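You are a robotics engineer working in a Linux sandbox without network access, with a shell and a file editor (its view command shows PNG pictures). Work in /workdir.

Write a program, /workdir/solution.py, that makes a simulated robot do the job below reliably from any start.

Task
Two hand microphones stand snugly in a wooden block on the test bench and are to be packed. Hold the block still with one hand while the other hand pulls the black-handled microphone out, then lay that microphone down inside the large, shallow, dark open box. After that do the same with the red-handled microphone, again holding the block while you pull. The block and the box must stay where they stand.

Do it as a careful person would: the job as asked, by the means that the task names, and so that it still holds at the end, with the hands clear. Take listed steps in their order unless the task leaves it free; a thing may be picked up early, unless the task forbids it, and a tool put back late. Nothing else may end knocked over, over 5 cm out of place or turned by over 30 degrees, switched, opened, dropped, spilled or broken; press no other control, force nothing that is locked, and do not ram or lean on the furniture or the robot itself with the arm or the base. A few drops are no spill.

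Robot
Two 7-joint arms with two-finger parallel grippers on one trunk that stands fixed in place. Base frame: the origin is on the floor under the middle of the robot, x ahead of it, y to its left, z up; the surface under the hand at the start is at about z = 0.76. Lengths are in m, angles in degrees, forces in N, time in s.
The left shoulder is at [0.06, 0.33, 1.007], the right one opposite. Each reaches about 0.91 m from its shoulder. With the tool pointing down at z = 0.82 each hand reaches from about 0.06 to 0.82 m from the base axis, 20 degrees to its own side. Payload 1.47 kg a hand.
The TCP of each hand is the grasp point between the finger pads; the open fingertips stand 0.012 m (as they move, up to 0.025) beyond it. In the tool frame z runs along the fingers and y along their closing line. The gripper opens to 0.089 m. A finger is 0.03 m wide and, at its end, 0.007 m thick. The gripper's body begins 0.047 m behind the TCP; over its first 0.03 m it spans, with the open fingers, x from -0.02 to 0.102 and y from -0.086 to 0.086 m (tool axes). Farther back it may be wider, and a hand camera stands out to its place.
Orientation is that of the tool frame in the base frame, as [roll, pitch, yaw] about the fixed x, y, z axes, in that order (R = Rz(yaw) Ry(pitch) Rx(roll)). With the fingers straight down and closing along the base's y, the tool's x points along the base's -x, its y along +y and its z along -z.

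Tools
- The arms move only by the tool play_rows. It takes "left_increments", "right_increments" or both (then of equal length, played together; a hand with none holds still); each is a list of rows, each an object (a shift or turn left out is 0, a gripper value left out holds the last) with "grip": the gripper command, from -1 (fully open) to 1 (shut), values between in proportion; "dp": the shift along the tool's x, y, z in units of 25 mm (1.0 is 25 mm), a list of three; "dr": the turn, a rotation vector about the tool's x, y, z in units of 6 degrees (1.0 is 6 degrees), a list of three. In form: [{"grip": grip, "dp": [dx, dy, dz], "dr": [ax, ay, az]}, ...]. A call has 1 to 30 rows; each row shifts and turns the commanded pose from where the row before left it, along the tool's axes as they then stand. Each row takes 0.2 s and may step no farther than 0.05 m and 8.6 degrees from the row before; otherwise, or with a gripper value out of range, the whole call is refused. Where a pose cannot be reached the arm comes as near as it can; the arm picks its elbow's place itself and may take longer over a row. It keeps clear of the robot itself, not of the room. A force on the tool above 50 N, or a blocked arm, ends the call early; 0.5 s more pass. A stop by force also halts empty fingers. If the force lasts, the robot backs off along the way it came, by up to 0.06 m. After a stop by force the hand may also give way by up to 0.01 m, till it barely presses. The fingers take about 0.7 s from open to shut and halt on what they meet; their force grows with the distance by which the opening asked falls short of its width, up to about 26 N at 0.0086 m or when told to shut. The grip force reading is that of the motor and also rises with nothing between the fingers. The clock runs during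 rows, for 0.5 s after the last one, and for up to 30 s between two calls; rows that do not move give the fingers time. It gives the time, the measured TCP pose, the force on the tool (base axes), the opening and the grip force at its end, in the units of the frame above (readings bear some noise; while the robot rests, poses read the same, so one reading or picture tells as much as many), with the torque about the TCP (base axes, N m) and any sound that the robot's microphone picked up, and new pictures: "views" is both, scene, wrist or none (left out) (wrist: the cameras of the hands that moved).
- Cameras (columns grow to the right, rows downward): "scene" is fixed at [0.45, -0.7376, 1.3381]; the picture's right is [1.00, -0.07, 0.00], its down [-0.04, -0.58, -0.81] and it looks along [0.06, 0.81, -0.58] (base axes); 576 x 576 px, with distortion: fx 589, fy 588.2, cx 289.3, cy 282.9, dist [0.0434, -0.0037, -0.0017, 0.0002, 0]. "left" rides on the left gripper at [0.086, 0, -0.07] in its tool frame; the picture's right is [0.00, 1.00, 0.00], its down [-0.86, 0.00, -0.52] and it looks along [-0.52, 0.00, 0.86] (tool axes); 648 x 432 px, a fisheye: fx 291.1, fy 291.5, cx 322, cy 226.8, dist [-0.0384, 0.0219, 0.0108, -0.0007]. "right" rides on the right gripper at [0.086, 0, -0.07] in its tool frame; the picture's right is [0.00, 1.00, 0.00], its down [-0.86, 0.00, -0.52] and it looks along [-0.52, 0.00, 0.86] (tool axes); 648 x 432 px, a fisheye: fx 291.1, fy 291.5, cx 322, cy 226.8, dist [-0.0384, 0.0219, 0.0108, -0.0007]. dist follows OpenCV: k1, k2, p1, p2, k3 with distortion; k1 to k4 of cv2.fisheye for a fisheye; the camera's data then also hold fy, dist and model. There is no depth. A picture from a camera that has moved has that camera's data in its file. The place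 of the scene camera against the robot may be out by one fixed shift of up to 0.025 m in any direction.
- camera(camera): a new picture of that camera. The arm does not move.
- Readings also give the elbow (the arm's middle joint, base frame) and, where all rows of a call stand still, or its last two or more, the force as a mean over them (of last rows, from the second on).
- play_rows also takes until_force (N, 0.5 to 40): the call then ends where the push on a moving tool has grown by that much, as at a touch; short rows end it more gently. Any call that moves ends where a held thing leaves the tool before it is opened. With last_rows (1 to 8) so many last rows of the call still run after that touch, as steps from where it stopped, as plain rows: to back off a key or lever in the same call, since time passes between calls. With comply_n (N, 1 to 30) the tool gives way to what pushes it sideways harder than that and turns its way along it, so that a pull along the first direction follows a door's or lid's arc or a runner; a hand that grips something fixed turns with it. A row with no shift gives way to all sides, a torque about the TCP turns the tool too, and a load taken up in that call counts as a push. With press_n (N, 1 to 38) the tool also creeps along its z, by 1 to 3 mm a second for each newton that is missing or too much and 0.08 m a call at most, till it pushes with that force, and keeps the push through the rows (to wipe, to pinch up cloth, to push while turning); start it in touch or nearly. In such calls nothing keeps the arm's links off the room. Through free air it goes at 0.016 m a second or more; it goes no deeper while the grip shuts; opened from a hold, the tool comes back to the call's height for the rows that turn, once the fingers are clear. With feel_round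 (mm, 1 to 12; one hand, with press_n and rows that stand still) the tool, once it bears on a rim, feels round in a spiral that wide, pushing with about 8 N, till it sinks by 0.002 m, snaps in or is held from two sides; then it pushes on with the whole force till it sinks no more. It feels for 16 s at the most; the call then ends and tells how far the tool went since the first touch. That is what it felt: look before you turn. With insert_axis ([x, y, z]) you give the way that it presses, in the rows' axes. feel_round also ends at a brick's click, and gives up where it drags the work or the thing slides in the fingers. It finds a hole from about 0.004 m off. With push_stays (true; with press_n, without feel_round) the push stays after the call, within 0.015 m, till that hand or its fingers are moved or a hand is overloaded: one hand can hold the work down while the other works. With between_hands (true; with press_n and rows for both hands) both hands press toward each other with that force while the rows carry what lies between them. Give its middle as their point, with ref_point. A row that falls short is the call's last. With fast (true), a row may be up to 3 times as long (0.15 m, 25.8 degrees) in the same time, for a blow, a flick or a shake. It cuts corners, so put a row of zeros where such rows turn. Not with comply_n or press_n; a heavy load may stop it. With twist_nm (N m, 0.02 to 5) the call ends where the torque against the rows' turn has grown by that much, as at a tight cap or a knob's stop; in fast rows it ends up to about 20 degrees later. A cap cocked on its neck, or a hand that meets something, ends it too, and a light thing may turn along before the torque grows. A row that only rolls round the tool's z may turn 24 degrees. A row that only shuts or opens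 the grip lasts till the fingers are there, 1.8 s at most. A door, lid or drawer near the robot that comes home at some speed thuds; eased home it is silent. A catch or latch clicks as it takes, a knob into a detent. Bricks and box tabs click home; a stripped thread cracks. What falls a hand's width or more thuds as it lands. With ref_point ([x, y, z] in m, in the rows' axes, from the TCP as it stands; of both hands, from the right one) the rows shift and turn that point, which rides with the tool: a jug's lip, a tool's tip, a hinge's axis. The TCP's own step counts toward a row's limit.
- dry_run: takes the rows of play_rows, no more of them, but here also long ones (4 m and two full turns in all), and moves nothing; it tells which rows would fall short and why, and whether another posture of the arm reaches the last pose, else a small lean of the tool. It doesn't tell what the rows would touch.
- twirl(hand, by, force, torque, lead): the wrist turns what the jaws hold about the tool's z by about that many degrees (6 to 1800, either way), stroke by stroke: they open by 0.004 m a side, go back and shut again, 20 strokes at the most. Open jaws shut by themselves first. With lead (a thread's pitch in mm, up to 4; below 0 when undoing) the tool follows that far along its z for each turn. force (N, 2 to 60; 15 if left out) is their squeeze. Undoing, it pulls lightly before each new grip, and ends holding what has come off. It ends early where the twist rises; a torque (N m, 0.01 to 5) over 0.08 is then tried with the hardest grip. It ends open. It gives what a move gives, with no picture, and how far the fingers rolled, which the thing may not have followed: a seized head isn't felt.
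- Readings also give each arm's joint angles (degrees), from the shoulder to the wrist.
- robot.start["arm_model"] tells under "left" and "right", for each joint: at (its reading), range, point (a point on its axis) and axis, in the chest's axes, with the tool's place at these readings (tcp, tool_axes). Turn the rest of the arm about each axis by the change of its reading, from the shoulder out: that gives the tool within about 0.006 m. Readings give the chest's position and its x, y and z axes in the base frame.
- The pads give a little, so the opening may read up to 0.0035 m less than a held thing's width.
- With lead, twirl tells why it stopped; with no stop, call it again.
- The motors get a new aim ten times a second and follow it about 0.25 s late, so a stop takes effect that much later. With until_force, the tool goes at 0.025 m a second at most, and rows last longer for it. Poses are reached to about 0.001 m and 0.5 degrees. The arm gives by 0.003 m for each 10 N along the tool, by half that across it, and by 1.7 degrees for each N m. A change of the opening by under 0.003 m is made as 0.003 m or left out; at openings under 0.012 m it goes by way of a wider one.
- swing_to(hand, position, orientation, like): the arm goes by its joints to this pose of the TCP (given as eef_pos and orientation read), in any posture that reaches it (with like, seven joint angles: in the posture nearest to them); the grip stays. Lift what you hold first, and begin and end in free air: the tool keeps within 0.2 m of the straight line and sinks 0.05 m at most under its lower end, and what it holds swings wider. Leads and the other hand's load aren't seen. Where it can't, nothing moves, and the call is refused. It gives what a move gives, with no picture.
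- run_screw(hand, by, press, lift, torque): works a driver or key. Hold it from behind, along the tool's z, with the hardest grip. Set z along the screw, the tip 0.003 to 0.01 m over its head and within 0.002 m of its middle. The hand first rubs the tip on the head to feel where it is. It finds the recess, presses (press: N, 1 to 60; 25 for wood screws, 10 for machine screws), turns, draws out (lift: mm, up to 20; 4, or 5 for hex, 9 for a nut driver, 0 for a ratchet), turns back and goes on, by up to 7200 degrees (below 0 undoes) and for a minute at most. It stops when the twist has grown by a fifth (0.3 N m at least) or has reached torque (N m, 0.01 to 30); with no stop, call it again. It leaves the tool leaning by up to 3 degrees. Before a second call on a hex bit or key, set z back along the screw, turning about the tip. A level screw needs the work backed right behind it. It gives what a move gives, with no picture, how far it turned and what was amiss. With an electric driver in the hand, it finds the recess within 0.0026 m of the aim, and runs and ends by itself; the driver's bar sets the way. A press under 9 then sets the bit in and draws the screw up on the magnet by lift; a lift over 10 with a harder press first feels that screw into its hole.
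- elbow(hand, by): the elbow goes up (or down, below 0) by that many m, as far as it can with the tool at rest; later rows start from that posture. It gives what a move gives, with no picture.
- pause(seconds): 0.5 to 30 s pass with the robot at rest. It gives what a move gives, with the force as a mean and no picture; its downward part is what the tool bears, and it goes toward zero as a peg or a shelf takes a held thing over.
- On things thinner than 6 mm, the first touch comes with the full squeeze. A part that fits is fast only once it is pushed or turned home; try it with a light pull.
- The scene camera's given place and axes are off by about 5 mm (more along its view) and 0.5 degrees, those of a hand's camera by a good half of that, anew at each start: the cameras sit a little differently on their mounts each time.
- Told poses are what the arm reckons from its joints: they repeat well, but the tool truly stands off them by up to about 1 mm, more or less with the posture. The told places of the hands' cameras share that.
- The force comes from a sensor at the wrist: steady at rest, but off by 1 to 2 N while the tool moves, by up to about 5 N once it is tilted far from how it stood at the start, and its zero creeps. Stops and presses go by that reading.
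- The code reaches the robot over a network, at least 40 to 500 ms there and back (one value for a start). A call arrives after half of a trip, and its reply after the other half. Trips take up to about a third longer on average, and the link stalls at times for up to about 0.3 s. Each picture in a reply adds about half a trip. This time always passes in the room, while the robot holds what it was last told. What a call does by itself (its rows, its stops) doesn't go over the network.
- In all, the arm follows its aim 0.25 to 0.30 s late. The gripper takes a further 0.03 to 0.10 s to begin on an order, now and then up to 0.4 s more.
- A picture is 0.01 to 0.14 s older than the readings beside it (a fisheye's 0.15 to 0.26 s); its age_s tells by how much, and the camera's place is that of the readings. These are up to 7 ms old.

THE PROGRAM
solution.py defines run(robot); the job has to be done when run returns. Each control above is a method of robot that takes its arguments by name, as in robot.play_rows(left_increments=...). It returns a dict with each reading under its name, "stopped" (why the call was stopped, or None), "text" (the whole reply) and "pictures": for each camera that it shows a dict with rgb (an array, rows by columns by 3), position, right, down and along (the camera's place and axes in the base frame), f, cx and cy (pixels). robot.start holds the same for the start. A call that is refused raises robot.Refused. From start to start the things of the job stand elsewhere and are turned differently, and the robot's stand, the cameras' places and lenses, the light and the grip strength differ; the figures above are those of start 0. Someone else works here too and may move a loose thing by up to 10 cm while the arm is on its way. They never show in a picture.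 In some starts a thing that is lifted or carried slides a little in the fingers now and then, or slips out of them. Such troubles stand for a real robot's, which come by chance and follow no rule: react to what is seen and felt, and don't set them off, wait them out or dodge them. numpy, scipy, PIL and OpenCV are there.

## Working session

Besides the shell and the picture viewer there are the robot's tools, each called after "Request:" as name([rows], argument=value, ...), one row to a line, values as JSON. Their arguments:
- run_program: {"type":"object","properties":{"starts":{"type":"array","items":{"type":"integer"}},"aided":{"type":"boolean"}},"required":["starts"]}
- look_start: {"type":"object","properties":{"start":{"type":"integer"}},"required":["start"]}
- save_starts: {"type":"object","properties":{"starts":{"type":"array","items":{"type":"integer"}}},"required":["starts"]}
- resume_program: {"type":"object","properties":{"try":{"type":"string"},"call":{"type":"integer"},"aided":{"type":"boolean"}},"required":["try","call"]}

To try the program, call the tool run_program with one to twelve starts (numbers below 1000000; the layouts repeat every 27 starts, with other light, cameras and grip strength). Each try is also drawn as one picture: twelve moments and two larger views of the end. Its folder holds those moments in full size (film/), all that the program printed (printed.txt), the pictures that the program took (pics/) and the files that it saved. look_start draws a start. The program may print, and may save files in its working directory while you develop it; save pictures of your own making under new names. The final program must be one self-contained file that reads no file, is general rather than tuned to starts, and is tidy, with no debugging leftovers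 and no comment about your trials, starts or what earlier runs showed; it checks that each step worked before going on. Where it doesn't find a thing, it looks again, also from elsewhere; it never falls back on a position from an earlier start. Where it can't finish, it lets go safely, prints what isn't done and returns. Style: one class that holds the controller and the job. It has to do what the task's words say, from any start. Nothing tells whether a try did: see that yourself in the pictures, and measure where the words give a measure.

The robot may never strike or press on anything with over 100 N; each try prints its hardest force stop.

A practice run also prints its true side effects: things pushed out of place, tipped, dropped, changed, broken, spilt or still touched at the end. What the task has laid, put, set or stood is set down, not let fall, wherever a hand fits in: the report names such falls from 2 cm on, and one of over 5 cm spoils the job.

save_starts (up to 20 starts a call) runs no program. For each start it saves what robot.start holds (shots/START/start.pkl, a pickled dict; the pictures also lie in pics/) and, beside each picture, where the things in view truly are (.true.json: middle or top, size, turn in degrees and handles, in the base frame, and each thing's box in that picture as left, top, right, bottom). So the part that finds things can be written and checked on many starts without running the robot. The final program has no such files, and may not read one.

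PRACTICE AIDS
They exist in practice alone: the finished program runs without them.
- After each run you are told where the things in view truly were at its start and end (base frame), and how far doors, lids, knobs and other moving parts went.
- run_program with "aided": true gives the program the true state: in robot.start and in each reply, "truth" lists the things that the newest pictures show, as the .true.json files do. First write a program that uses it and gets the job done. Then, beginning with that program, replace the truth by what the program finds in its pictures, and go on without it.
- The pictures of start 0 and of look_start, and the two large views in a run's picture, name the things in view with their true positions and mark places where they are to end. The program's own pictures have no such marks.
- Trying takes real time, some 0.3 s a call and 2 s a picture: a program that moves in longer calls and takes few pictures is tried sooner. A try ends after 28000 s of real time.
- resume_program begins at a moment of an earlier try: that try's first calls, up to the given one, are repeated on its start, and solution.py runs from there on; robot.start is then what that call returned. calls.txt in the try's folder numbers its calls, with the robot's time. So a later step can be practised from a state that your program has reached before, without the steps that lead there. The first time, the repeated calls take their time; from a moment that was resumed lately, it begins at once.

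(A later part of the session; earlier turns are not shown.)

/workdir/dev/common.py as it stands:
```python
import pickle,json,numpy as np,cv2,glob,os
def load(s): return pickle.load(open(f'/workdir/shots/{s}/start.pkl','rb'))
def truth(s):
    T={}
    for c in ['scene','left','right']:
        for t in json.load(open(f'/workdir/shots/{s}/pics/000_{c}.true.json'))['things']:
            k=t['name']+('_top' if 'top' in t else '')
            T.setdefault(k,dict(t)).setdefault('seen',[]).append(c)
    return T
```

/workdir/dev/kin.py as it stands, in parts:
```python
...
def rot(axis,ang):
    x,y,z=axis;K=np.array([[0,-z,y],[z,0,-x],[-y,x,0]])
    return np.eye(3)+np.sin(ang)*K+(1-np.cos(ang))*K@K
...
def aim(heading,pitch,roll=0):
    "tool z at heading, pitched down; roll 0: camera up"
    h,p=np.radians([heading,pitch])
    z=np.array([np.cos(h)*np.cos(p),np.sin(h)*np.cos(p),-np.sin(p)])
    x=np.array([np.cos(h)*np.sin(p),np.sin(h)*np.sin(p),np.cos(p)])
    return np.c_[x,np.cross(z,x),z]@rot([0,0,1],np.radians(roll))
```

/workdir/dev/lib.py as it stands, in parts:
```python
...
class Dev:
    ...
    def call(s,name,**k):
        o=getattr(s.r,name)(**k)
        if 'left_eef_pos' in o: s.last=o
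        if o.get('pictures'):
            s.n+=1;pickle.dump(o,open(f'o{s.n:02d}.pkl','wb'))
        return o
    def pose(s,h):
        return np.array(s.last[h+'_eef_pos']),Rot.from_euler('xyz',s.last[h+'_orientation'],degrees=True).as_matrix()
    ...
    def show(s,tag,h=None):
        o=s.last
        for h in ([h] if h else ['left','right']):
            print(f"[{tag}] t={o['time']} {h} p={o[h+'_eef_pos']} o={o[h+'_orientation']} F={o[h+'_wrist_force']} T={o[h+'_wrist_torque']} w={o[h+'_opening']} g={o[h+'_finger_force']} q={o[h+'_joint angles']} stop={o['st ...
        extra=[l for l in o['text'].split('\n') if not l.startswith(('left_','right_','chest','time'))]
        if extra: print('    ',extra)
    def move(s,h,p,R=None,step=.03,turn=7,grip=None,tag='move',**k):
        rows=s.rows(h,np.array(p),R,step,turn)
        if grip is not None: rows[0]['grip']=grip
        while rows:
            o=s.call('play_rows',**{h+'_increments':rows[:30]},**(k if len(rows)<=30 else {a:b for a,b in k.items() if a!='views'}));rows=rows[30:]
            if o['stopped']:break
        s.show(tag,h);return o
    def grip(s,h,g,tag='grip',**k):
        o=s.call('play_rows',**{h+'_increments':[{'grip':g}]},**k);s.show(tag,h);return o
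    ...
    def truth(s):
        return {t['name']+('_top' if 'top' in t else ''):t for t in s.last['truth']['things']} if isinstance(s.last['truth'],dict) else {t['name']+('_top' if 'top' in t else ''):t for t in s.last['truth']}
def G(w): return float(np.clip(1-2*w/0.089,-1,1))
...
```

Request:
run_program(starts=[0], aided=true)

```text
start 0: the program ran to its end; ended at 39 s after 21 calls; force stops 0; side effects: mic block is still touched; mic black is still touched; picture: runs/003_start0/film.png
truly, at the start (base frame, m): microphone block middle [0.785, 0.106, 0.79], turned -75.0 degrees; black hand microphone middle [0.777, 0.135, 0.857], turned -75.0 degrees; flat gift box top [0.466, -0.19, 0.763], turned -138.0 degrees; red hand microphone middle [0.793, 0.077, 0.857], turned -75.0 degrees; flat gift box middle [0.466, -0.19, 0.778], turned -138.0 degrees; blue AA cell middle [0.652, -0.239, 0.767], turned -100.0 degrees; clear adapter pack middle [0.594, -0.346, 0.768], turned -144.0 degrees; sponge middle [0.513, -0.428, 0.776]; orange AA cell middle [0.679, -0.304, 0.767], turned -140.0 degrees; green AA cell middle [0.711, -0.194, 0.767], turned -121.0 degrees; white AA cell middle [0.714, -0.254, 0.767], turned -157.0 degrees; cell test button middle [0.782, -0.165, 0.785], slid to -0.0 (shut 0.0, open 0.002); cell tester cradle spring contact middle [0.798, -0.132, 0.79], slid to -0.0 (shut 0.0, open 0.005); cell tester middle [0.806, -0.162, 0.776], turned -125.0 degrees; insulating tape middle [0.778, -0.325, 0.769], turned -135.0 degrees
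truly, at the end (base frame, m): microphone block middle [0.785, 0.106, 0.79], turned -75.0 degrees; black hand microphone middle [0.777, 0.134, 0.925], turned -78.0 degrees; flat gift box top [0.466, -0.19, 0.763], turned -138.0 degrees; red hand microphone middle [0.793, 0.077, 0.857], turned -75.0 degrees; copy button middle [0.851, -0.032, 0.799], slid to -0.0 (shut 0.0, open 0.002); backup drive power switch middle [0.887, -0.026, 0.8], turned to -12.0 degrees (shut -12.0, open 12.0); card backup drive middle [0.863, -0.049, 0.778], turned -146.0 degrees; red memory card middle [0.873, -0.064, 0.795], turned -146.0 degrees; erase button middle [0.934, 0.024, 0.805], slid to -0.0 (shut 0.0, open 0.002); cell tester cradle spring contact middle [0.798, -0.132, 0.79], slid to -0.0 (shut 0.0, open 0.005); stop button middle [0.95, 0.045, 0.805], slid to -0.0 (shut 0.0, open 0.002); record button middle [0.965, 0.065, 0.805], slid to -0.0 (shut 0.0, open 0.002); cell test button middle [0.782, -0.165, 0.785], slid to -0.0 (shut 0.0, open 0.002); cell tester middle [0.806, -0.162, 0.776], turned -125.0 degrees; recorder power switch middle [0.982, 0.088, 0.806], turned to -12.0 degrees (shut -12.0, open 12.0); field recorder middle [0.984, 0.034, 0.781], turned -127.0 degrees
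truly, parts that move: cell test button slides from 0 (shut) to 2 (open) mm: -0 at the start, -0 to -0 on the way, -0 at the end; cell tester cradle spring contact slides from 0 (shut) to 5 (open) mm: -0 at the start, -0 to -0 on the way, -0 at the end; copy button slides from 0 (shut) to 2 (open) mm: -0 at the start, -0 to -0 on the way, -0 at the end; stop button slides from 0 (shut) to 2 (open) mm: -0 at the start, -0 to -0 on the way, -0 at the end; erase button slides from 0 (shut) to 2 (open) mm: -0 at the start, -0 to -0 on the way, -0 at the end; record button slides from 0 (shut) to 2 (open) mm: -0 at the start, -0 to -0 on the way, -0 at the end; backup drive power switch turns from -12 (shut) to 12 (open) degrees: -12 at the start, -12 to -12 on the way, -12 at the end; recorder power switch turns from -12 (shut) to 12 (open) degrees: -12 at the start, -12 to -12 on the way, -12 at the end
 ["left joints allow a turn about the tool's z of: [20.0, -360.0]"]
[pull] t=32.5 left p=[0.768, 0.1427, 0.9039] o=[-179.2, -75.3, -46.1] F=[-0.2, 0.1, -2.9] T=[0.08, -0.04, -0.04] w=0.0347 g=25.9 q=[141.7, -64.3, -111.3, 91.3, 95.8, 5.3, -159.6] stop=None
     ["left joints allow a turn about the tool's z of: [20.0, -330.0]"]
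[x] t=32.5 right p=[0.7658, 0.0429, 0.8443] o=[179.2, -66.5, 45.8] F=[-13.1, -3.9, 19.3] T=[0.23, -0.46, -0.44] w=0.0 g=20.4 q=[49.5, 59.0, -34.8, 77.5, 135.4, 35.2, -118.5] stop=None
     ["left joints allow a turn about the tool's z of: [20.0, -330.0]"]
[pull] t=33.5 left p=[0.7682, 0.1431, 0.9165] o=[179.7, -74.9, -44.5] F=[-0.2, 0.0, -2.8] T=[0.09, -0.03, -0.01] w=0.0347 g=25.8 q=[141.6, -62.9, -110.5, 91.4, 95.8, 4.0, -157.9] stop=None
     ["left joints allow a turn about the tool's z of: [20.0, -330.0]"]
[x] t=33.5 right p=[0.7658, 0.0429, 0.8443] o=[179.2, -66.5, 45.8] F=[-12.7, -3.8, 19.3] T=[0.24, -0.46, -0.42] w=0.0 g=19.7 q=[49.5, 59.0, -34.8, 77.5, 135.4, 35.2, -118.5] stop=None
     ["left joints allow a turn about the tool's z of: [20.0, -330.0]"]
[pull] t=34.7 left p=[0.7685, 0.143, 0.9283] o=[179.7, -74.9, -45.0] F=[0.1, 0.1, -2.7] T=[0.08, -0.01, -0.05] w=0.0347 g=26.1 q=[141.3, -61.4, -110.2, 92.2, 91.7, 4.1, -152.7] stop=None
     ["left joints allow a turn about the tool's z of: [20.0, -330.0]"]
[x] t=34.7 right p=[0.7658, 0.0429, 0.8443] o=[179.2, -66.6, 45.8] F=[-12.7, -3.8, 19.2] T=[0.23, -0.44, -0.42] w=0.0 g=19.7 q=[49.5, 59.0, -34.8, 77.4, 135.4, 35.2, -118.5] stop=None
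     ["left joints allow a turn about the tool's z of: [20.0, -330.0]"]
[pull] t=35.7 left p=[0.7686, 0.1433, 0.94] o=[-178.9, -75.2, -45.8] F=[-0.2, 0.1, -2.5] T=[0.1, -0.01, -0.02] w=0.0347 g=25.1 q=[140.9, -60.8, -109.0, 92.2, 93.4, 3.1, -154.0] stop=None
     ["left joints allow a turn about the tool's z of: [20.0, -320.0]"]
[x] t=35.7 right p=[0.7658, 0.0429, 0.8443] o=[179.2, -66.5, 45.8] F=[-12.0, -3.4, 19.0] T=[0.22, -0.45, -0.44] w=0.0 g=20.1 q=[49.5, 59.0, -34.8, 77.4, 135.4, 35.2, -118.5] stop=None
     ["left joints allow a turn about the tool's z of: [20.0, -320.0]"]
[x] t=37.5 left p=[0.7684, 0.1429, 0.94] o=[-178.9, -75.2, -45.8] F=[-0.3, 0.0, -2.6] T=[0.1, -0.02, -0.02] w=0.0347 g=26.0 q=[140.9, -60.8, -109.0, 92.2, 93.4, 3.1, -154.0] stop=None
[x] t=37.5 right p=[0.7658, 0.0429, 0.8443] o=[179.2, -66.6, 45.8] F=[-12.6, -3.9, 19.4] T=[0.23, -0.43, -0.41] w=0.0 g=19.8 q=[49.5, 59.0, -34.8, 77.4, 135.4, 35.2, -118.5] stop=None
```

```bash
cd /workdir/runs/003_start0; ls . pics film; grep -v "joints allow" printed.txt | cut -c1-420 | head -90
```

```text
.:
calls.txt
film
film.png
o01.pkl
o02.pkl
o03.pkl
o04.pkl
o05.pkl
o06.pkl
o07.pkl
o08.pkl
pics
printed.txt
solution.py

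film:
00_0s.png
01_5s.png
02_11s.png
03_14s.png
04_19s.png
05_23s.png
06_23s.png
07_25s.png
08_27s.png
09_33s.png
10_38s.png
11_39s.png

pics:
000_left.json
000_left.png
000_right.json
000_right.png
000_scene.json
000_scene.png
002_left.json
002_left.png
002_scene.json
002_scene.png
003_right.json
003_right.png
003_scene.json
003_scene.png
005_right.json
005_right.png
005_scene.json
005_scene.png
007_right.json
007_right.png
007_scene.json
007_scene.png
009_left.json
009_left.png
009_scene.json
009_scene.png
010_left.json
010_left.png
010_scene.json
010_scene.png
011_left.json
011_left.png
011_scene.json
011_scene.png
022_left.json
022_left.png
022_scene.json
022_scene.png
<class 'list'> [{'name': 'microphone block', 'centre': [0.785, 0.106, 0.79], 'size': [0.12, 0.07, 0.06], 'yaw': -75.0, 'tilt': 0, 'foot_top_z': [0.76, 0.82]}, {'name': 'black hand microphone', 'centre': [0.777, 0.135, 0.857], 'size': [0.047, 0.047, 0.17], 'yaw': -75.0, 'tilt': 0, 'foot_top_z': [0.772, 0.942]}, {'n
{'stopped': None, 'text': 'every row is in reach', 'every row is in reach': '', 'truth': [{'name': 'microphone block', 'centre': [0.785, 0.106, 0.79], 'size': [0.12, 0.07, 0.06], 'yaw': -75.0, 'tilt': 0, 'foot_top_z': [0.76, 0.82]}, {'name': 'black hand microphone', 'centre': [0.777, 0.135, 0.857], 'size': [0.047, 0.047, 0.17], 'yaw': -75.0, 'tilt': 0, 'foot_top_z': [0.772, 0.942]}, {'name': 'flat gift box', 'top': [
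[move] t=5.3 left p=[0.6608, 0.2504, 0.9121] o=[-179.9, -75.2, -44.8] F=[-0.2, 0.0, 0.3] T=[0.09, -0.02, -0.02] w=0.0888 g=0.0 q=[109.8, -59.7, -100.0, 119.6, 93.8, 7.9, -161.5] stop=None
[move] t=10.6 right p=[0.676, -0.0469, 0.9231] o=[-179.4, -64.9, 44.6] F=[-3.4, 1.4, -1.3] T=[0.08, -0.38, -0.45] w=0.0888 g=0.1 q=[56.1, 29.4, -39.4, 110.7, 126.8, 38.0, -125.7] stop=None
[grip] t=12.7 right p=[0.6753, -0.0469, 0.9225] o=[-179.7, -64.8, 44.9] F=[-3.6, 1.2, -1.6] T=[0.12, -0.42, -0.43] w=0.0 g=20.3 q=[56.1, 29.4, -39.4, 110.8, 126.8, 38.0, -125.9] stop=None
[move] t=14.5 right p=[0.7657, 0.0425, 0.8563] o=[179.8, -65.0, 45.1] F=[-3.5, 0.9, -1.4] T=[0.07, -0.36, -0.41] w=0.0 g=20.7 q=[50.1, 57.6, -35.3, 77.6, 131.2, 33.7, -114.3] stop=None
[move] t=16.7 right p=[0.7649, 0.0426, 0.8447] o=[179.8, -65.4, 45.0] F=[-4.0, 0.7, -0.6] T=[0.11, -0.39, -0.41] w=0.0 g=20.3 q=[49.7, 58.7, -34.9, 77.4, 133.5, 34.2, -116.5] stop=stopped in row 5 (right hand): the force on the tool changed by as much as was asked; the commanded pose now lies on the row's line, as far along as the tool got
time: 16.7
left_eef_pos: [0.6608, 0.2509, 0.9118]
left_orientation: [-179.6, -75.0, -45.2]
left_wrist_force: [-0.3, 0.1, 0.0]
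left_wrist_torque: [0.07, -0.04, -0.03]
left_opening: 0.0888
left_finger_force: 0.1
left_joint angles: [109.8, -59.5, -100.1, 119.6, 93.5, 8.0, -161.2]
left_elbow: [0.1961, 0.5551, 1.148]
right_eef_pos: [0.7649, 0.0426, 0.8447]
right_orientation: [179.8, -65.4, 45.0]
right_wrist_force: [-4.0, 0.7, -0.6]
right_wrist_torque: [0.11, -0.39, -0.41]
right_opening: 0.0
right_finger_force: 20.3
right_joint angles: [49.7, 58.7, -34.9, 77.4, 133.5, 34.2, -116.5]
right_elbow: [0.2591, -0.1412, 1.122]
chest position: [0.0, -0.0001, 1.007]
chest axes: [[1.0, 0.0, 0.0], [0.0, 1.0, 0.0], [0.0, 0.0, 1.0]]
stopped in row 5 (right hand): the force on the tool changed by as much as was asked; the commanded pose now lies on the row's line, as far along as the tool got
time: 18.7
left_eef_pos: [0.6603, 0.2507, 0.9124]
left_orientation: [-179.4, -75.1, -45.3]
left_wrist_force: [-0.2, 0.1, 0.0]
left_mean force: [-0.17, 0.05, 0.05]
left_wrist_torque: [0.06, -0.04, -0.04]
left_opening: 0.0888
left_finger_force: 0.0
left_joint angles: [109.8, -59.5, -100.1, 119.6, 93.5, 8.0, -161.2]
left_elbow: [0.1961, 0.5551, 1.148]
right_eef_pos: [0.7653, 0.0427, 0.8443]
right_orientation: [179.2, -66.5, 45.8]
right_wrist_force: [-13.3, -4.2, 19.5]
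right_mean force: [-10.9, -2.89, 13.93]
right_still pressing with: 20
right_wrist_torque: [0.22, -0.43, -0.41]
right_opening: 0.0
right_finger_force: 20.3
right_joint angles: [49.5, 59.0, -34.8, 77.5, 135.4, 35.2, -118.5]
right_elbow: [0.2602, -0.1421, 1.1209]
chest position: [-0.0005, -0.0001, 1.0071]
chest axes: [[1.0, 0.0, 0.0008], [0.0, 1.0, 0.0002], [-0.0008, -0.0002, 1.0]]
[grip] t=21.6 left p=[0.6606, 0.2512, 0.912] o=[-179.3, -75.1, -45.5] F=[-0.2, 0.0, 0.0] T=[0.07, -0.04, -0.02] w=0.06 g=0.1 q=[109.8, -59.6, -100.2, 119.6, 93.4, 8.0, -161.2] stop=None
[move] t=23.4 left p=[0.7303, 0.1823, 0.8852] o=[-179.9, -75.1, -45.0] F=[-0.3, -0.1, 0.1] T=[0.08, -0.04, -0.01] w=0.06 g=0.1 q=[131.7, -63.0, -110.2, 101.3, 101.8, 8.2, -167.7] stop=None
[move] t=25.3 left p=[0.7682, 0.1434, 0.8709] o=[-179.8, -75.0, -45.1] F=[-0.3, 0.2, 0.0] T=[0.07, -0.04, -0.04] w=0.06 g=0.0 q=[142.8, -67.3, -113.4, 89.8, 99.9, 6.7, -165.9] stop=None
[x] t=25.3 left p=[0.7682, 0.1434, 0.8709] o=[-179.8, -75.0, -45.1] F=[-0.3, 0.2, 0.0] T=[0.07, -0.04, -0.04] w=0.06 g=0.0 q=[142.8, -67.3, -113.4, 89.8, 99.9, 6.7, -165.9] stop=None
[x] t=25.3 right p=[0.7654, 0.0428, 0.8443] o=[179.2, -66.6, 45.8] F=[-13.2, -3.9, 19.5] T=[0.23, -0.42, -0.41] w=0.0 g=20.2 q=[49.5, 59.0, -34.8, 77.5, 135.4, 35.2, -118.5] stop=None
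[grip] t=27.0 left p=[0.7685, 0.1435, 0.8719] o=[180.0, -74.8, -44.9] F=[0.3, 0.2, 0.7] T=[0.12, -0.12, -0.03] w=0.0347 g=26.5 q=[142.9, -67.1, -113.4, 89.8, 99.4, 6.3, -165.2] stop=None
[x] t=27.0 left p=[0.7685, 0.1435, 0.8719] o=[180.0, -74.8, -44.9] F=[0.3, 0.2, 0.7] T=[0.12, -0.12, -0.03] w=0.0347 g=26.5 q=[142.9, -67.1, -113.4, 89.8, 99.4, 6.3, -165.2] stop=None
[x] t=27.0 right p=[0.7657, 0.0429, 0.8443] o=[179.2, -66.5, 45.8] F=[-12.9, -4.0, 19.3] T=[0.23, -0.45, -0.42] w=0.0 g=19.9 q=[49.5, 59.0, -34.8, 77.5, 135.4, 35.2, -118.5] stop=None
[pull] t=28.2 left p=[0.7679, 0.1436, 0.8726] o=[179.2, -74.6, -44.1] F=[0.1, 0.1, -2.6] T=[0.09, -0.01, -0.05] w=0.0347 g=26.2 q=[142.9, -66.9, -113.3, 89.9, 98.9, 6.1, -164.3] stop=None
[x] t=28.2 right p=[0.7657, 0.0429, 0.8443] o=[179.2, -66.5, 45.8] F=[-13.1, -3.8, 19.5] T=[0.21, -0.44, -0.47] w=0.0 g=20.0 q=[49.5, 59.0, -34.8, 77.5, 135.4, 35.2, -118.5] stop=None
[pull] t=29.2 left p=[0.7685, 0.1432, 0.8769] o=[-179.4, -75.4, -45.9] F=[-0.6, 0.0, -2.6] T=[0.11, -0.02, 0.01] w=0.0347 g=25.6 q=[142.4, -67.0, -113.0, 90.3, 98.0, 6.9, -164.0] stop=None
[x] t=29.2 right p=[0.7657, 0.0429, 0.8443] o=[179.2, -66.5, 45.8] F=[-13.0, -4.1, 19.6] T=[0.23, -0.43, -0.42] w=0.0 g=19.8 q=[49.5, 59.0, -34.8, 77.5, 135.4, 35.2, -118.5] stop=None
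[pull] t=30.3 left p=[0.7682, 0.1436, 0.8805] o=[179.7, -75.0, -44.5] F=[-0.1, 0.2, -2.7] T=[0.08, -0.02, -0.04] w=0.0347 g=26.0 q=[142.5, -66.4, -112.7, 90.2, 99.2, 6.0, -164.3] stop=None
[x] t=30.3 right p=[0.7657, 0.0429, 0.8443] o=[179.2, -66.5, 45.8] F=[-12.9, -3.7, 19.2] T=[0.23, -0.46, -0.47] w=0.0 g=19.6 q=[49.5, 59.0, -34.8, 77.5, 135.4, 35.2, -118.5] stop=None
[pull] t=31.5 left p=[0.7686, 0.1437, 0.8924] o=[179.4, -75.0, -44.2] F=[0.0, 0.2, -2.6] T=[0.09, -0.01, -0.06] w=0.0347 g=25.9 q=[142.2, -65.4, -111.9, 90.6, 98.2, 5.3, -162.4] stop=None
[x] t=31.5 right p=[0.7657, 0.0429, 0.8443] o=[179.2, -66.5, 45.8] F=[-13.0, -4.1, 19.4] T=[0.22, -0.44, -0.42] w=0.0 g=19.5 q=[49.5, 59.0, -34.8, 77.5, 135.4, 35.2, -118.5] stop=None
[pull] t=32.5 left p=[0.768, 0.1427, 0.9039] o=[-179.2, -75.3, -46.1] F=[-0.2, 0.1, -2.9] T=[0.08, -0.04, -0.04] w=0.0347 g=25.9 q=[141.7, -64.3, -111.3, 91.3, 95.8, 5.3, -159.6] stop=None
[x] t=32.5 right p=[0.7658, 0.0429, 0.8443] o=[179.2, -66.5, 45.8] F=[-13.1, -3.9, 19.3] T=[0.23, -0.46, -0.44] w=0.0 g=20.4 q=[49.5, 59.0, -34.8, 77.5, 135.4, 35.2, -118.5] stop=None
[pull] t=33.5 left p=[0.7682, 0.1431, 0.9165] o=[179.7, -74.9, -44.5] F=[-0.2, 0.0, -2.8] T=[0.09, -0.03, -0.01] w=0.0347 g=25.8 q=[141.6, -62.9, -110.5, 91.4, 95.8, 4.0, -157.9] stop=None
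[x] t=33.5 right p=[0.7658, 0.0429, 0.8443] o=[179.2, -66.5, 45.8] F=[-12.7, -3.8, 19.3] T=[0.24, -0.46, -0.42] w=0.0 g=19.7 q=[49.5, 59.0, -34.8, 77.5, 135.4, 35.2, -118.5] stop=None
[pull] t=34.7 left p=[0.7685, 0.143, 0.9283] o=[179.7, -74.9, -45.0] F=[0.1, 0.1, -2.7] T=[0.08, -0.01, -0.05] w=0.0347 g=26.1 q=[141.3, -61.4, -110.2, 92.2, 91.7, 4.1, -152.7] stop=None
[x] t=34.7 right p=[0.7658, 0.0429, 0.8443] o=[179.2, -66.6, 45.8] F=[-12.7, -3.8, 19.2] T=[0.23, -0.44, -0.42] w=0.0 g=19.7 q=[49.5, 59.0, -34.8, 77.4, 135.4, 35.2, -118.5] stop=None
[pull] t=35.7 left p=[0.7686, 0.1433, 0.94] o=[-178.9, -75.2, -45.8] F=[-0.2, 0.1, -2.5] T=[0.1, -0.01, -0.02] w=0.0347 g=25.1 q=[140.9, -60.8, -109.0, 92.2, 93.4, 3.1, -154.0] stop=None
[x] t=35.7 right p=[0.7658, 0.0429, 0.8443] o=[179.2, -66.5, 45.8] F=[-12.0, -3.4, 19.0] T=[0.22, -0.45, -0.44] w=0.0 g=20.1 q=[49.5, 59.0, -34.8, 77.4, 135.4, 35.2, -118.5] stop=None
[x] t=37.5 left p=[0.7684, 0.1429, 0.94] o=[-178.9, -75.2, -45.8] F=[-0.3, 0.0, -2.6] T=[0.1, -0.02, -0.02] w=0.0347 g=26.0 q=[140.9, -60.8, -109.0, 92.2, 93.4, 3.1, -154.0] stop=None
[x] t=37.5 right p=[0.7658, 0.0429, 0.8443] o=[179.2, -66.6, 45.8] F=[-12.6, -3.9, 19.4] T=[0.23, -0.43, -0.41] w=0.0 g=19.8 q=[49.5, 59.0, -34.8, 77.4, 135.4, 35.2, -118.5] stop=None
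```

View /workdir/runs/003_start0/film.png

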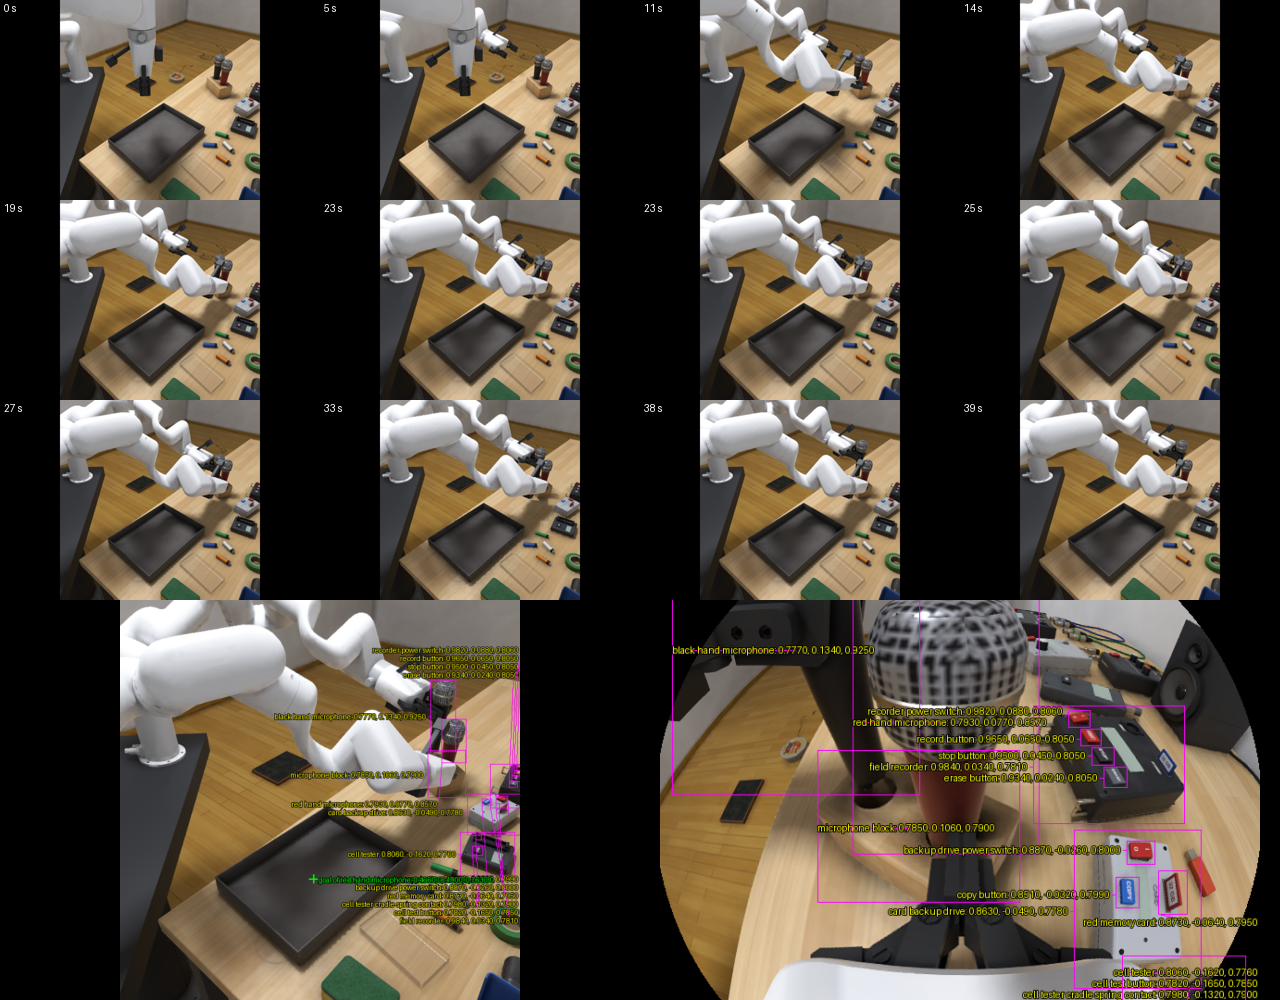

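```bash
cd /workdir/runs/003_start0/pics; python3 -c "
import cv2,numpy as np
f=['002_left','003_right','009_left','010_left','011_left','022_left']
I=[cv2.imread(x+'.png') for x in f]
cv2.imwrite('/workdir/dev/z.png',np.vstack([np.hstack(I[i:i+2]) for i in (0,2,4)]))"; python3 -c "
import pickle
o=pickle.load(open('../o01.pkl','rb'));print(o.keys());print({k:v for k,v in o['pictures']['left'].items() if k!='rgb'})"; cat ../calls.txt | cut -c1-200 | head -8
```

```text
dict_keys(['stopped', 'text', 'time', 'left_eef_pos', 'left_orientation', 'left_wrist_force', 'left_wrist_torque', 'left_opening', 'left_finger_force', 'left_joint angles', 'left_elbow', 'right_eef_pos', 'right_orientation', 'right_wrist_force', 'right_wrist_torque', 'right_opening', 'right_finger_force', 'right_joint angles', 'right_elbow', "left joints allow a turn about the tool's z of", 'chest position', 'chest axes', 'truth', 'pictures'])
{'position': array([0.6278, 0.2831, 1.0124]), 'right': array([-0.704 , -0.7102, -0.0011]), 'down': array([-0.5102,  0.5068, -0.6948]), 'along': array([ 0.494 , -0.4886, -0.7191]), 'f': 291.1, 'cx': 322.0, 'cy': 226.8, 'fy': 291.5, 'dist': array([-0.0384,  0.0219,  0.0108, -0.0007]), 'model': 'fisheye', 'age_s': 0.229}
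1 0.2 s dry_run
2 5.3 s play_rows
3 10.6 s play_rows
4 12.7 s play_rows
5 14.5 s play_rows
6 16.7 s play_rows
7 18.7 s play_rows
8 21.6 s play_rows
```

View /workdir/dev/z.png

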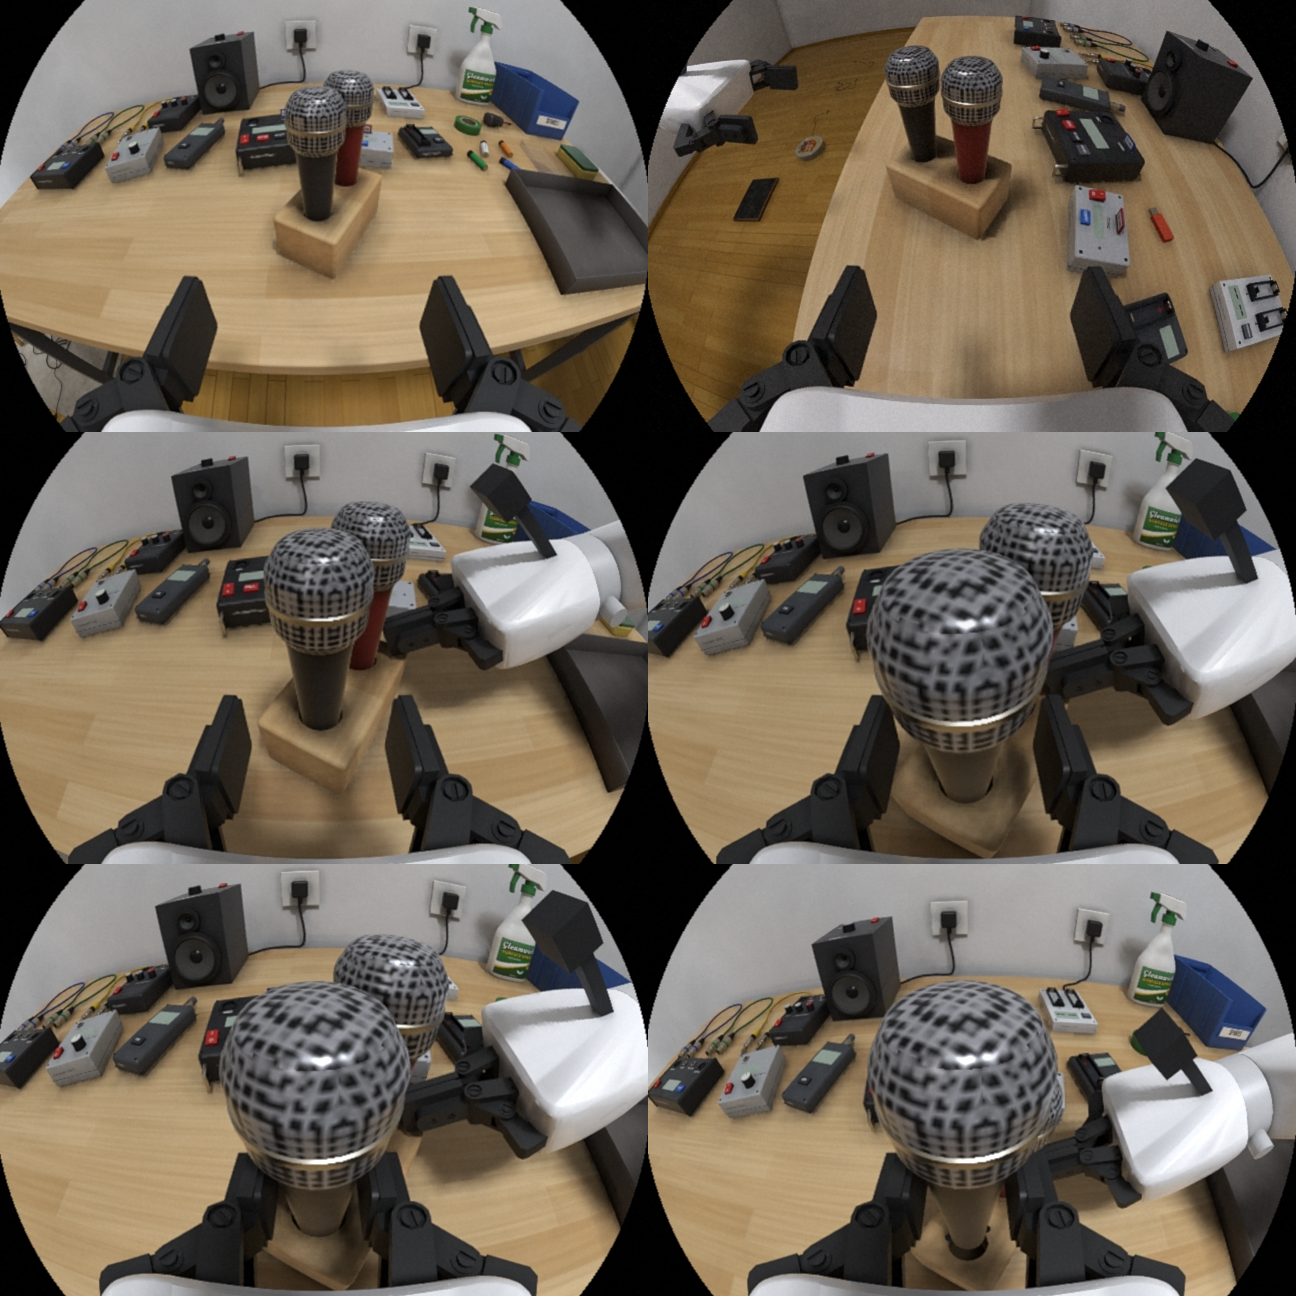

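```bash
cd /workdir/dev; cat > cam.py <<'E'
import numpy as np,cv2
def project(pic,P):
    P=np.asarray(P,float);c=(P-pic['position'])@np.array([pic['right'],pic['down'],pic['along']]).T
    x,y,z=c[...,0],c[...,1],c[...,2];k=pic['dist']
    if pic['model']=='fisheye':
        r=np.hypot(x,y)+1e-9;t=np.arctan2(r,z);t2=t*t
        s=t*(1+t2*(k[0]+t2*(k[1]+t2*(k[2]+t2*k[3]))))/r;a,b=x*s,y*s
    else:
        x,y=x/z,y/z;r2=x*x+y*y;s=1+r2*(k[0]+r2*(k[1]+r2*k[4]))
        a=x*s+2*k[2]*x*y+k[3]*(r2+2*x*x);b=y*s+k[2]*(r2+2*y*y)+2*k[3]*x*y
    return np.stack([pic['f']*a+pic['cx'],pic['fy']*b+pic['cy']],-1)
def plane(pic,o,ex,ey,xs,ys):
    P=o+xs[None,:,None]*ex+ys[:,None,None]*ey
    uv=project(pic,P).astype(np.float32)
    return cv2.remap(pic['rgb'],uv[...,0],uv[...,1],cv2.INTER_CUBIC)
E
cat > t2.py <<'E'
from common import *
from cam import *
from kin import *
out=[]
UP=np.array([0,0,1.])
for pic,c in [(pickle.load(open('../runs/003_start0/o01.pkl','rb'))['pictures']['left'],(.777,.135)),(pickle.load(open('../runs/003_start0/o02.pkl','rb'))['pictures']['right'],(.793,.077)),(load(19)['pictures']['scene'],(.777,.135))]:
    o=np.r_[c,0];v=o-pic['position'];v[2]=0;v/=np.linalg.norm(v);ex=np.cross(v,UP)
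    xs=np.arange(-.04,.04,.0002);ys=np.arange(.96,.8,-.0002)
    I=plane(pic,o,ex,UP,xs,ys).copy()
    for i in range(0,800,50):
        cv2.line(I,(0,i),(400,i),(0,255,0),1) if i%100==0 else cv2.line(I,(0,i),(30,i),(0,255,0),1);cv2.putText(I,'%.2f'%ys[i],(0,i+12),0,.4,(255,255,0))
    for i in range(0,400,50):cv2.line(I,(i,0),(i,800),(0,255,255),1)
    out.append(I[:800,:400])
d=load(21);pic=d['pictures']['scene'];p=np.array(d['right_eef_pos'])
xs=np.arange(-.13,.11,.0004);ys=np.arange(.28,-.04,-.0004)
I=plane(pic,p,np.array([1.,0,0]),UP,xs,ys).copy()
for i in range(0,800,50):
    cv2.line(I,(0,i),(600,i),(0,255,0),1);cv2.putText(I,'%.2f'%ys[i],(0,i+12),0,.4,(255,0,0))
for i in range(25,600,50):cv2.line(I,(i,0),(i,800),(0,255,255),1);cv2.putText(I,'%.2f'%xs[i],(i,790),0,.4,(255,0,0))
out.append(I[:800])
cv2.imwrite('z.png',np.hstack(out)[:,:,::-1])
E
python3 t2.py
```

```text
(no output)
```

View /workdir/dev/z.png

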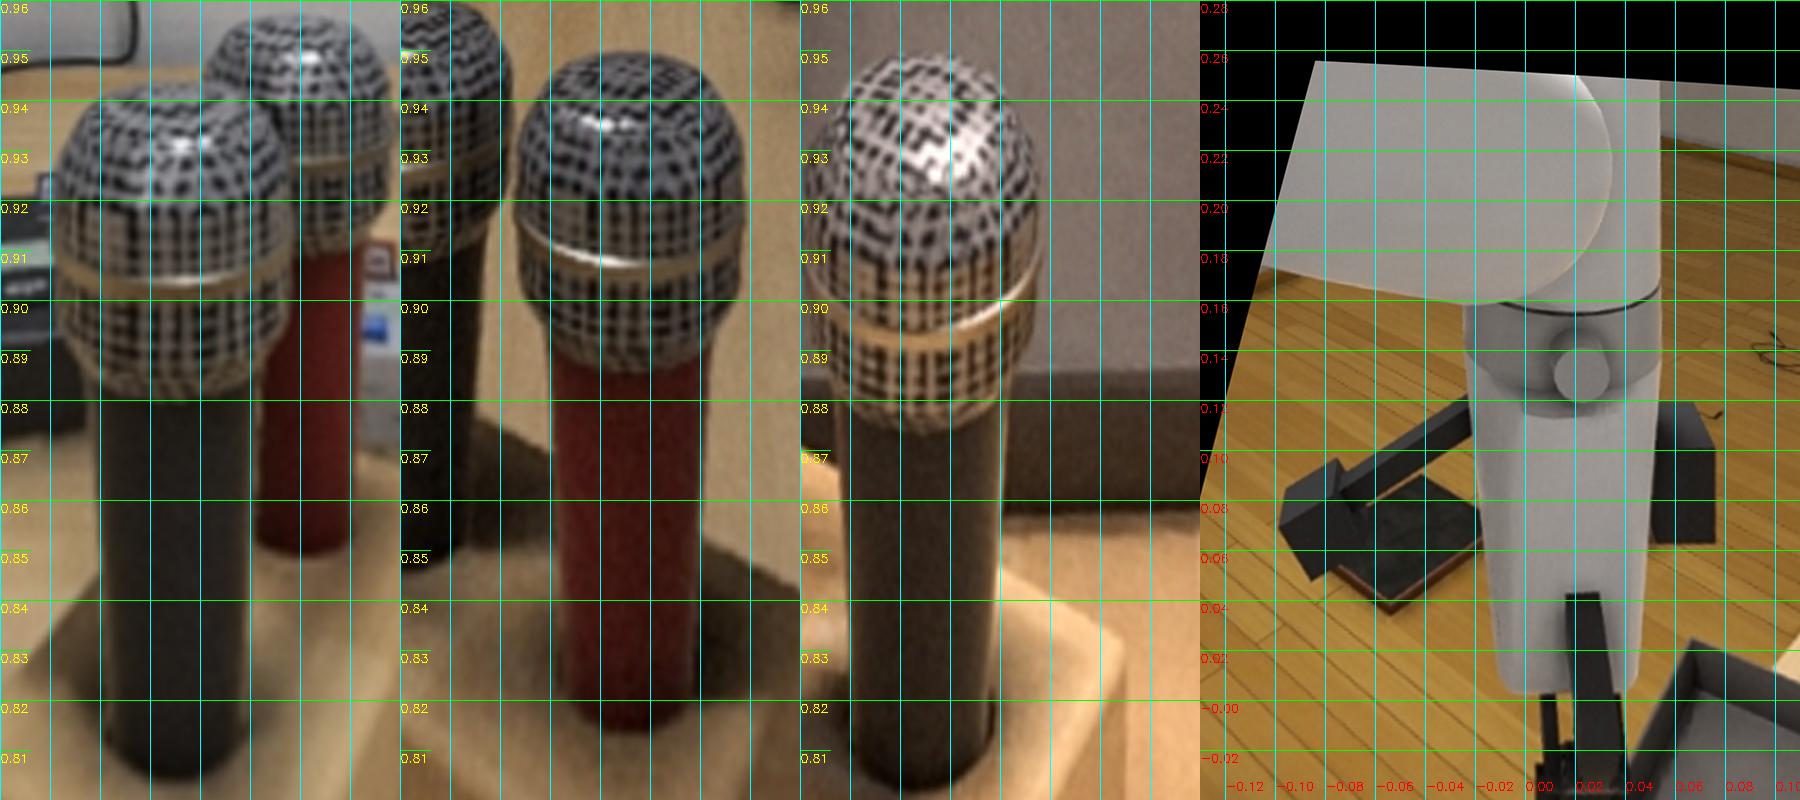

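```bash
cd /workdir/dev; cat > t3.py <<'E'
from common import *
from cam import *
from kin import *
out=[]
for s in range(12):
  for h in ('left','right'):
    d=load(s);pic=d['pictures'][h];p=np.array(d[h+'_eef_pos']);R=Rot.from_euler('xyz',d[h+'_orientation'],degrees=True).as_matrix()
    I=cv2.resize(pic['rgb'],None,fx=2,fy=2,interpolation=cv2.INTER_CUBIC)
    I=(255*(I/255.)**.6).astype(np.uint8)
    w=d[h+'_opening']/2
    for sg in (1,-1):
        for pt in [(.015,w,.012),(-.015,w,.012),(.015,w+.007,.012),(.015,w,-.025),(-.015,w,-.025)]:
            uv=project(pic,p+R@(np.array(pt)*[1,sg,1]))*2+.5
            cv2.circle(I,tuple(np.round(uv).astype(int)),2,(255,0,0),-1)
    out.append(np.hstack([I[490:830,300:480],I[490:830,810:990]]))
cv2.imwrite('z.png',np.vstack([np.hstack(out[i:i+5]) for i in (0,5,10)])[:,:,::-1])
E
python3 t3.py
```

```text
(no output)
```

View /workdir/dev/z.png

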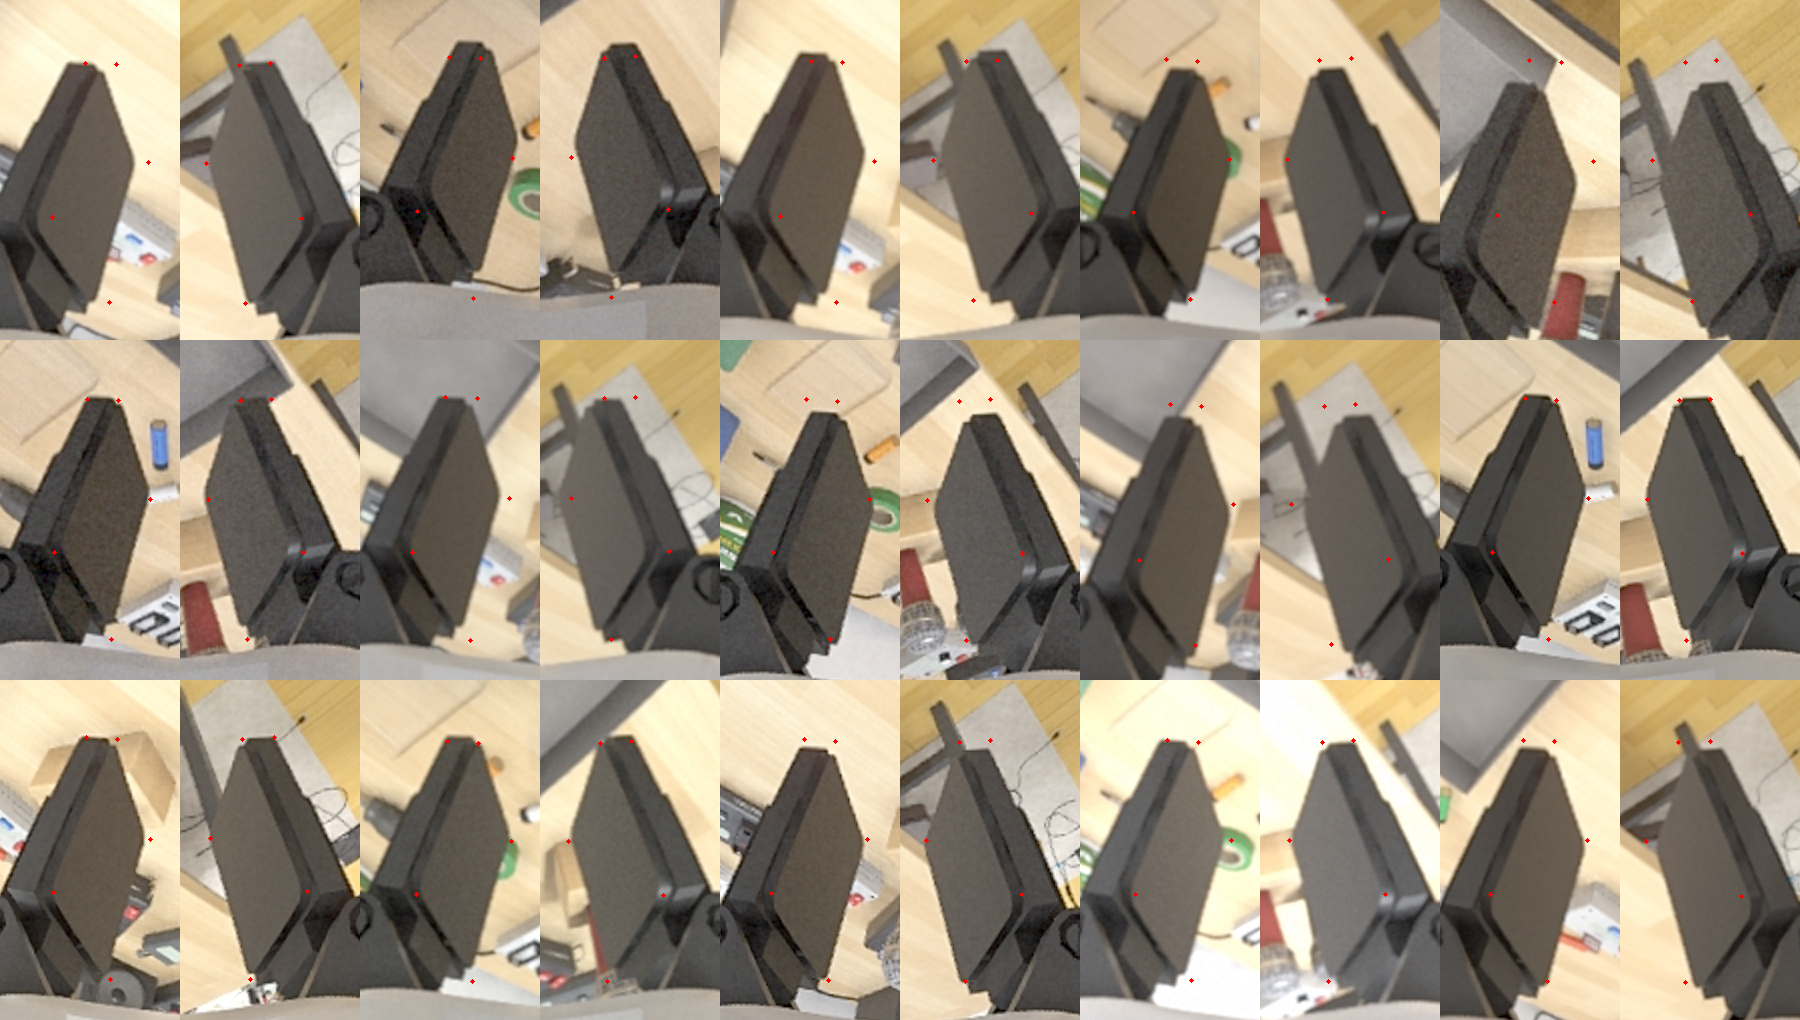

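```bash
cd /workdir/dev; sed -i "s/if not l.startswith(('left_','right_','chest','time'))/if not l.startswith(('left_','right_','chest','time','left joints','right joints'))/" lib.py
cat >> lib.py <<'E'
def layR(m,phi,tau):
    "tool axes that lay the mic (held at pitch phi) along m, leaning tau about it"
    x=np.cos(np.radians(phi))*m+np.sin(np.radians(phi))*-UP
    z=-np.sin(np.radians(phi))*m+np.cos(np.radians(phi))*-UP
    return rot(m,np.radians(tau))@np.c_[x,np.cross(z,x),z]
E
cat > e2.py <<'E'
def run(robot):
    D=Dev(robot)
    T=D.truth()
    c=np.array(T['microphone block']['centre']);c[2]=0
    a=np.radians(T['microphone block']['yaw']);u=np.array([np.cos(a),np.sin(a),0]);n=np.cross(UP,u)
    B=np.array(T['flat gift box_top']['top']);b=np.radians(T['flat gift box']['yaw']);m=np.array([np.cos(b),np.sin(b),0]);m*=np.sign(m@n);s=np.cross(UP,m)
    H=np.degrees(a)
    RL=aim(H,20);pl=c-.055*u+.805*UP
    RR=aim(H+90,15)
    D.move('left',pl-.07*RL[:,2]+.06*UP,RL);D.call('camera',camera='left')
    D.move('right',c+.868*UP-.15*RR[:,2],RR);D.call('camera',camera='right');D.call('camera',camera='scene')
    D.move('left',pl-.05*RL[:,2],RL)
    D.move('left',pl,RL,step=.015)
    D.grip('left',1,views='both')
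    for k,sg,zg in (('black',-1,.862),('red',1,.868)):
        K=c+sg*.03*u+zg*UP
        D.move('right',K-.09*RR[:,2],RR,grip=G(.047));D.call('camera',camera='right')
        D.move('right',K-.012*RR[:,2],RR,step=.015,views='both')
        D.grip('right',1,views='both')
        D.move('right',D.pose('right')[0]+.065*UP,RR,step=.008,views='both',tag='pull');D.show('x','left')
        D.move('right',D.pose('right')[0]-.07*n,RR,step=.02)
        R=layR(m,15,0);P=B+sg*.04*s+.008*m;P[2]=.763+.02
        p=P-.012*R[:,2]
        D.move('right',p+.1*UP,R,step=.02,turn=5);D.call('pause',seconds=.6);D.show('mean','right');D.call('camera',camera='right')
        D.move('right',p+.02*UP,R,step=.02)
        D.move('right',p-.01*UP,R,step=.003,until_force=2.5,views='both',tag='down')
        D.grip('right',G(.052),views='both')
        D.move('right',p+.15*UP,R,step=.02);D.call('camera',camera='right')
        print({k:v for k,v in D.truth().items() if 'mic' in k or 'box' in k})
    D.grip('left',-1)
    D.move('left',pl-.08*RL[:,2],RL,step=.015)
E
cat kin.py lib.py e2.py > ../solution.py
```

```text
(no output)
```

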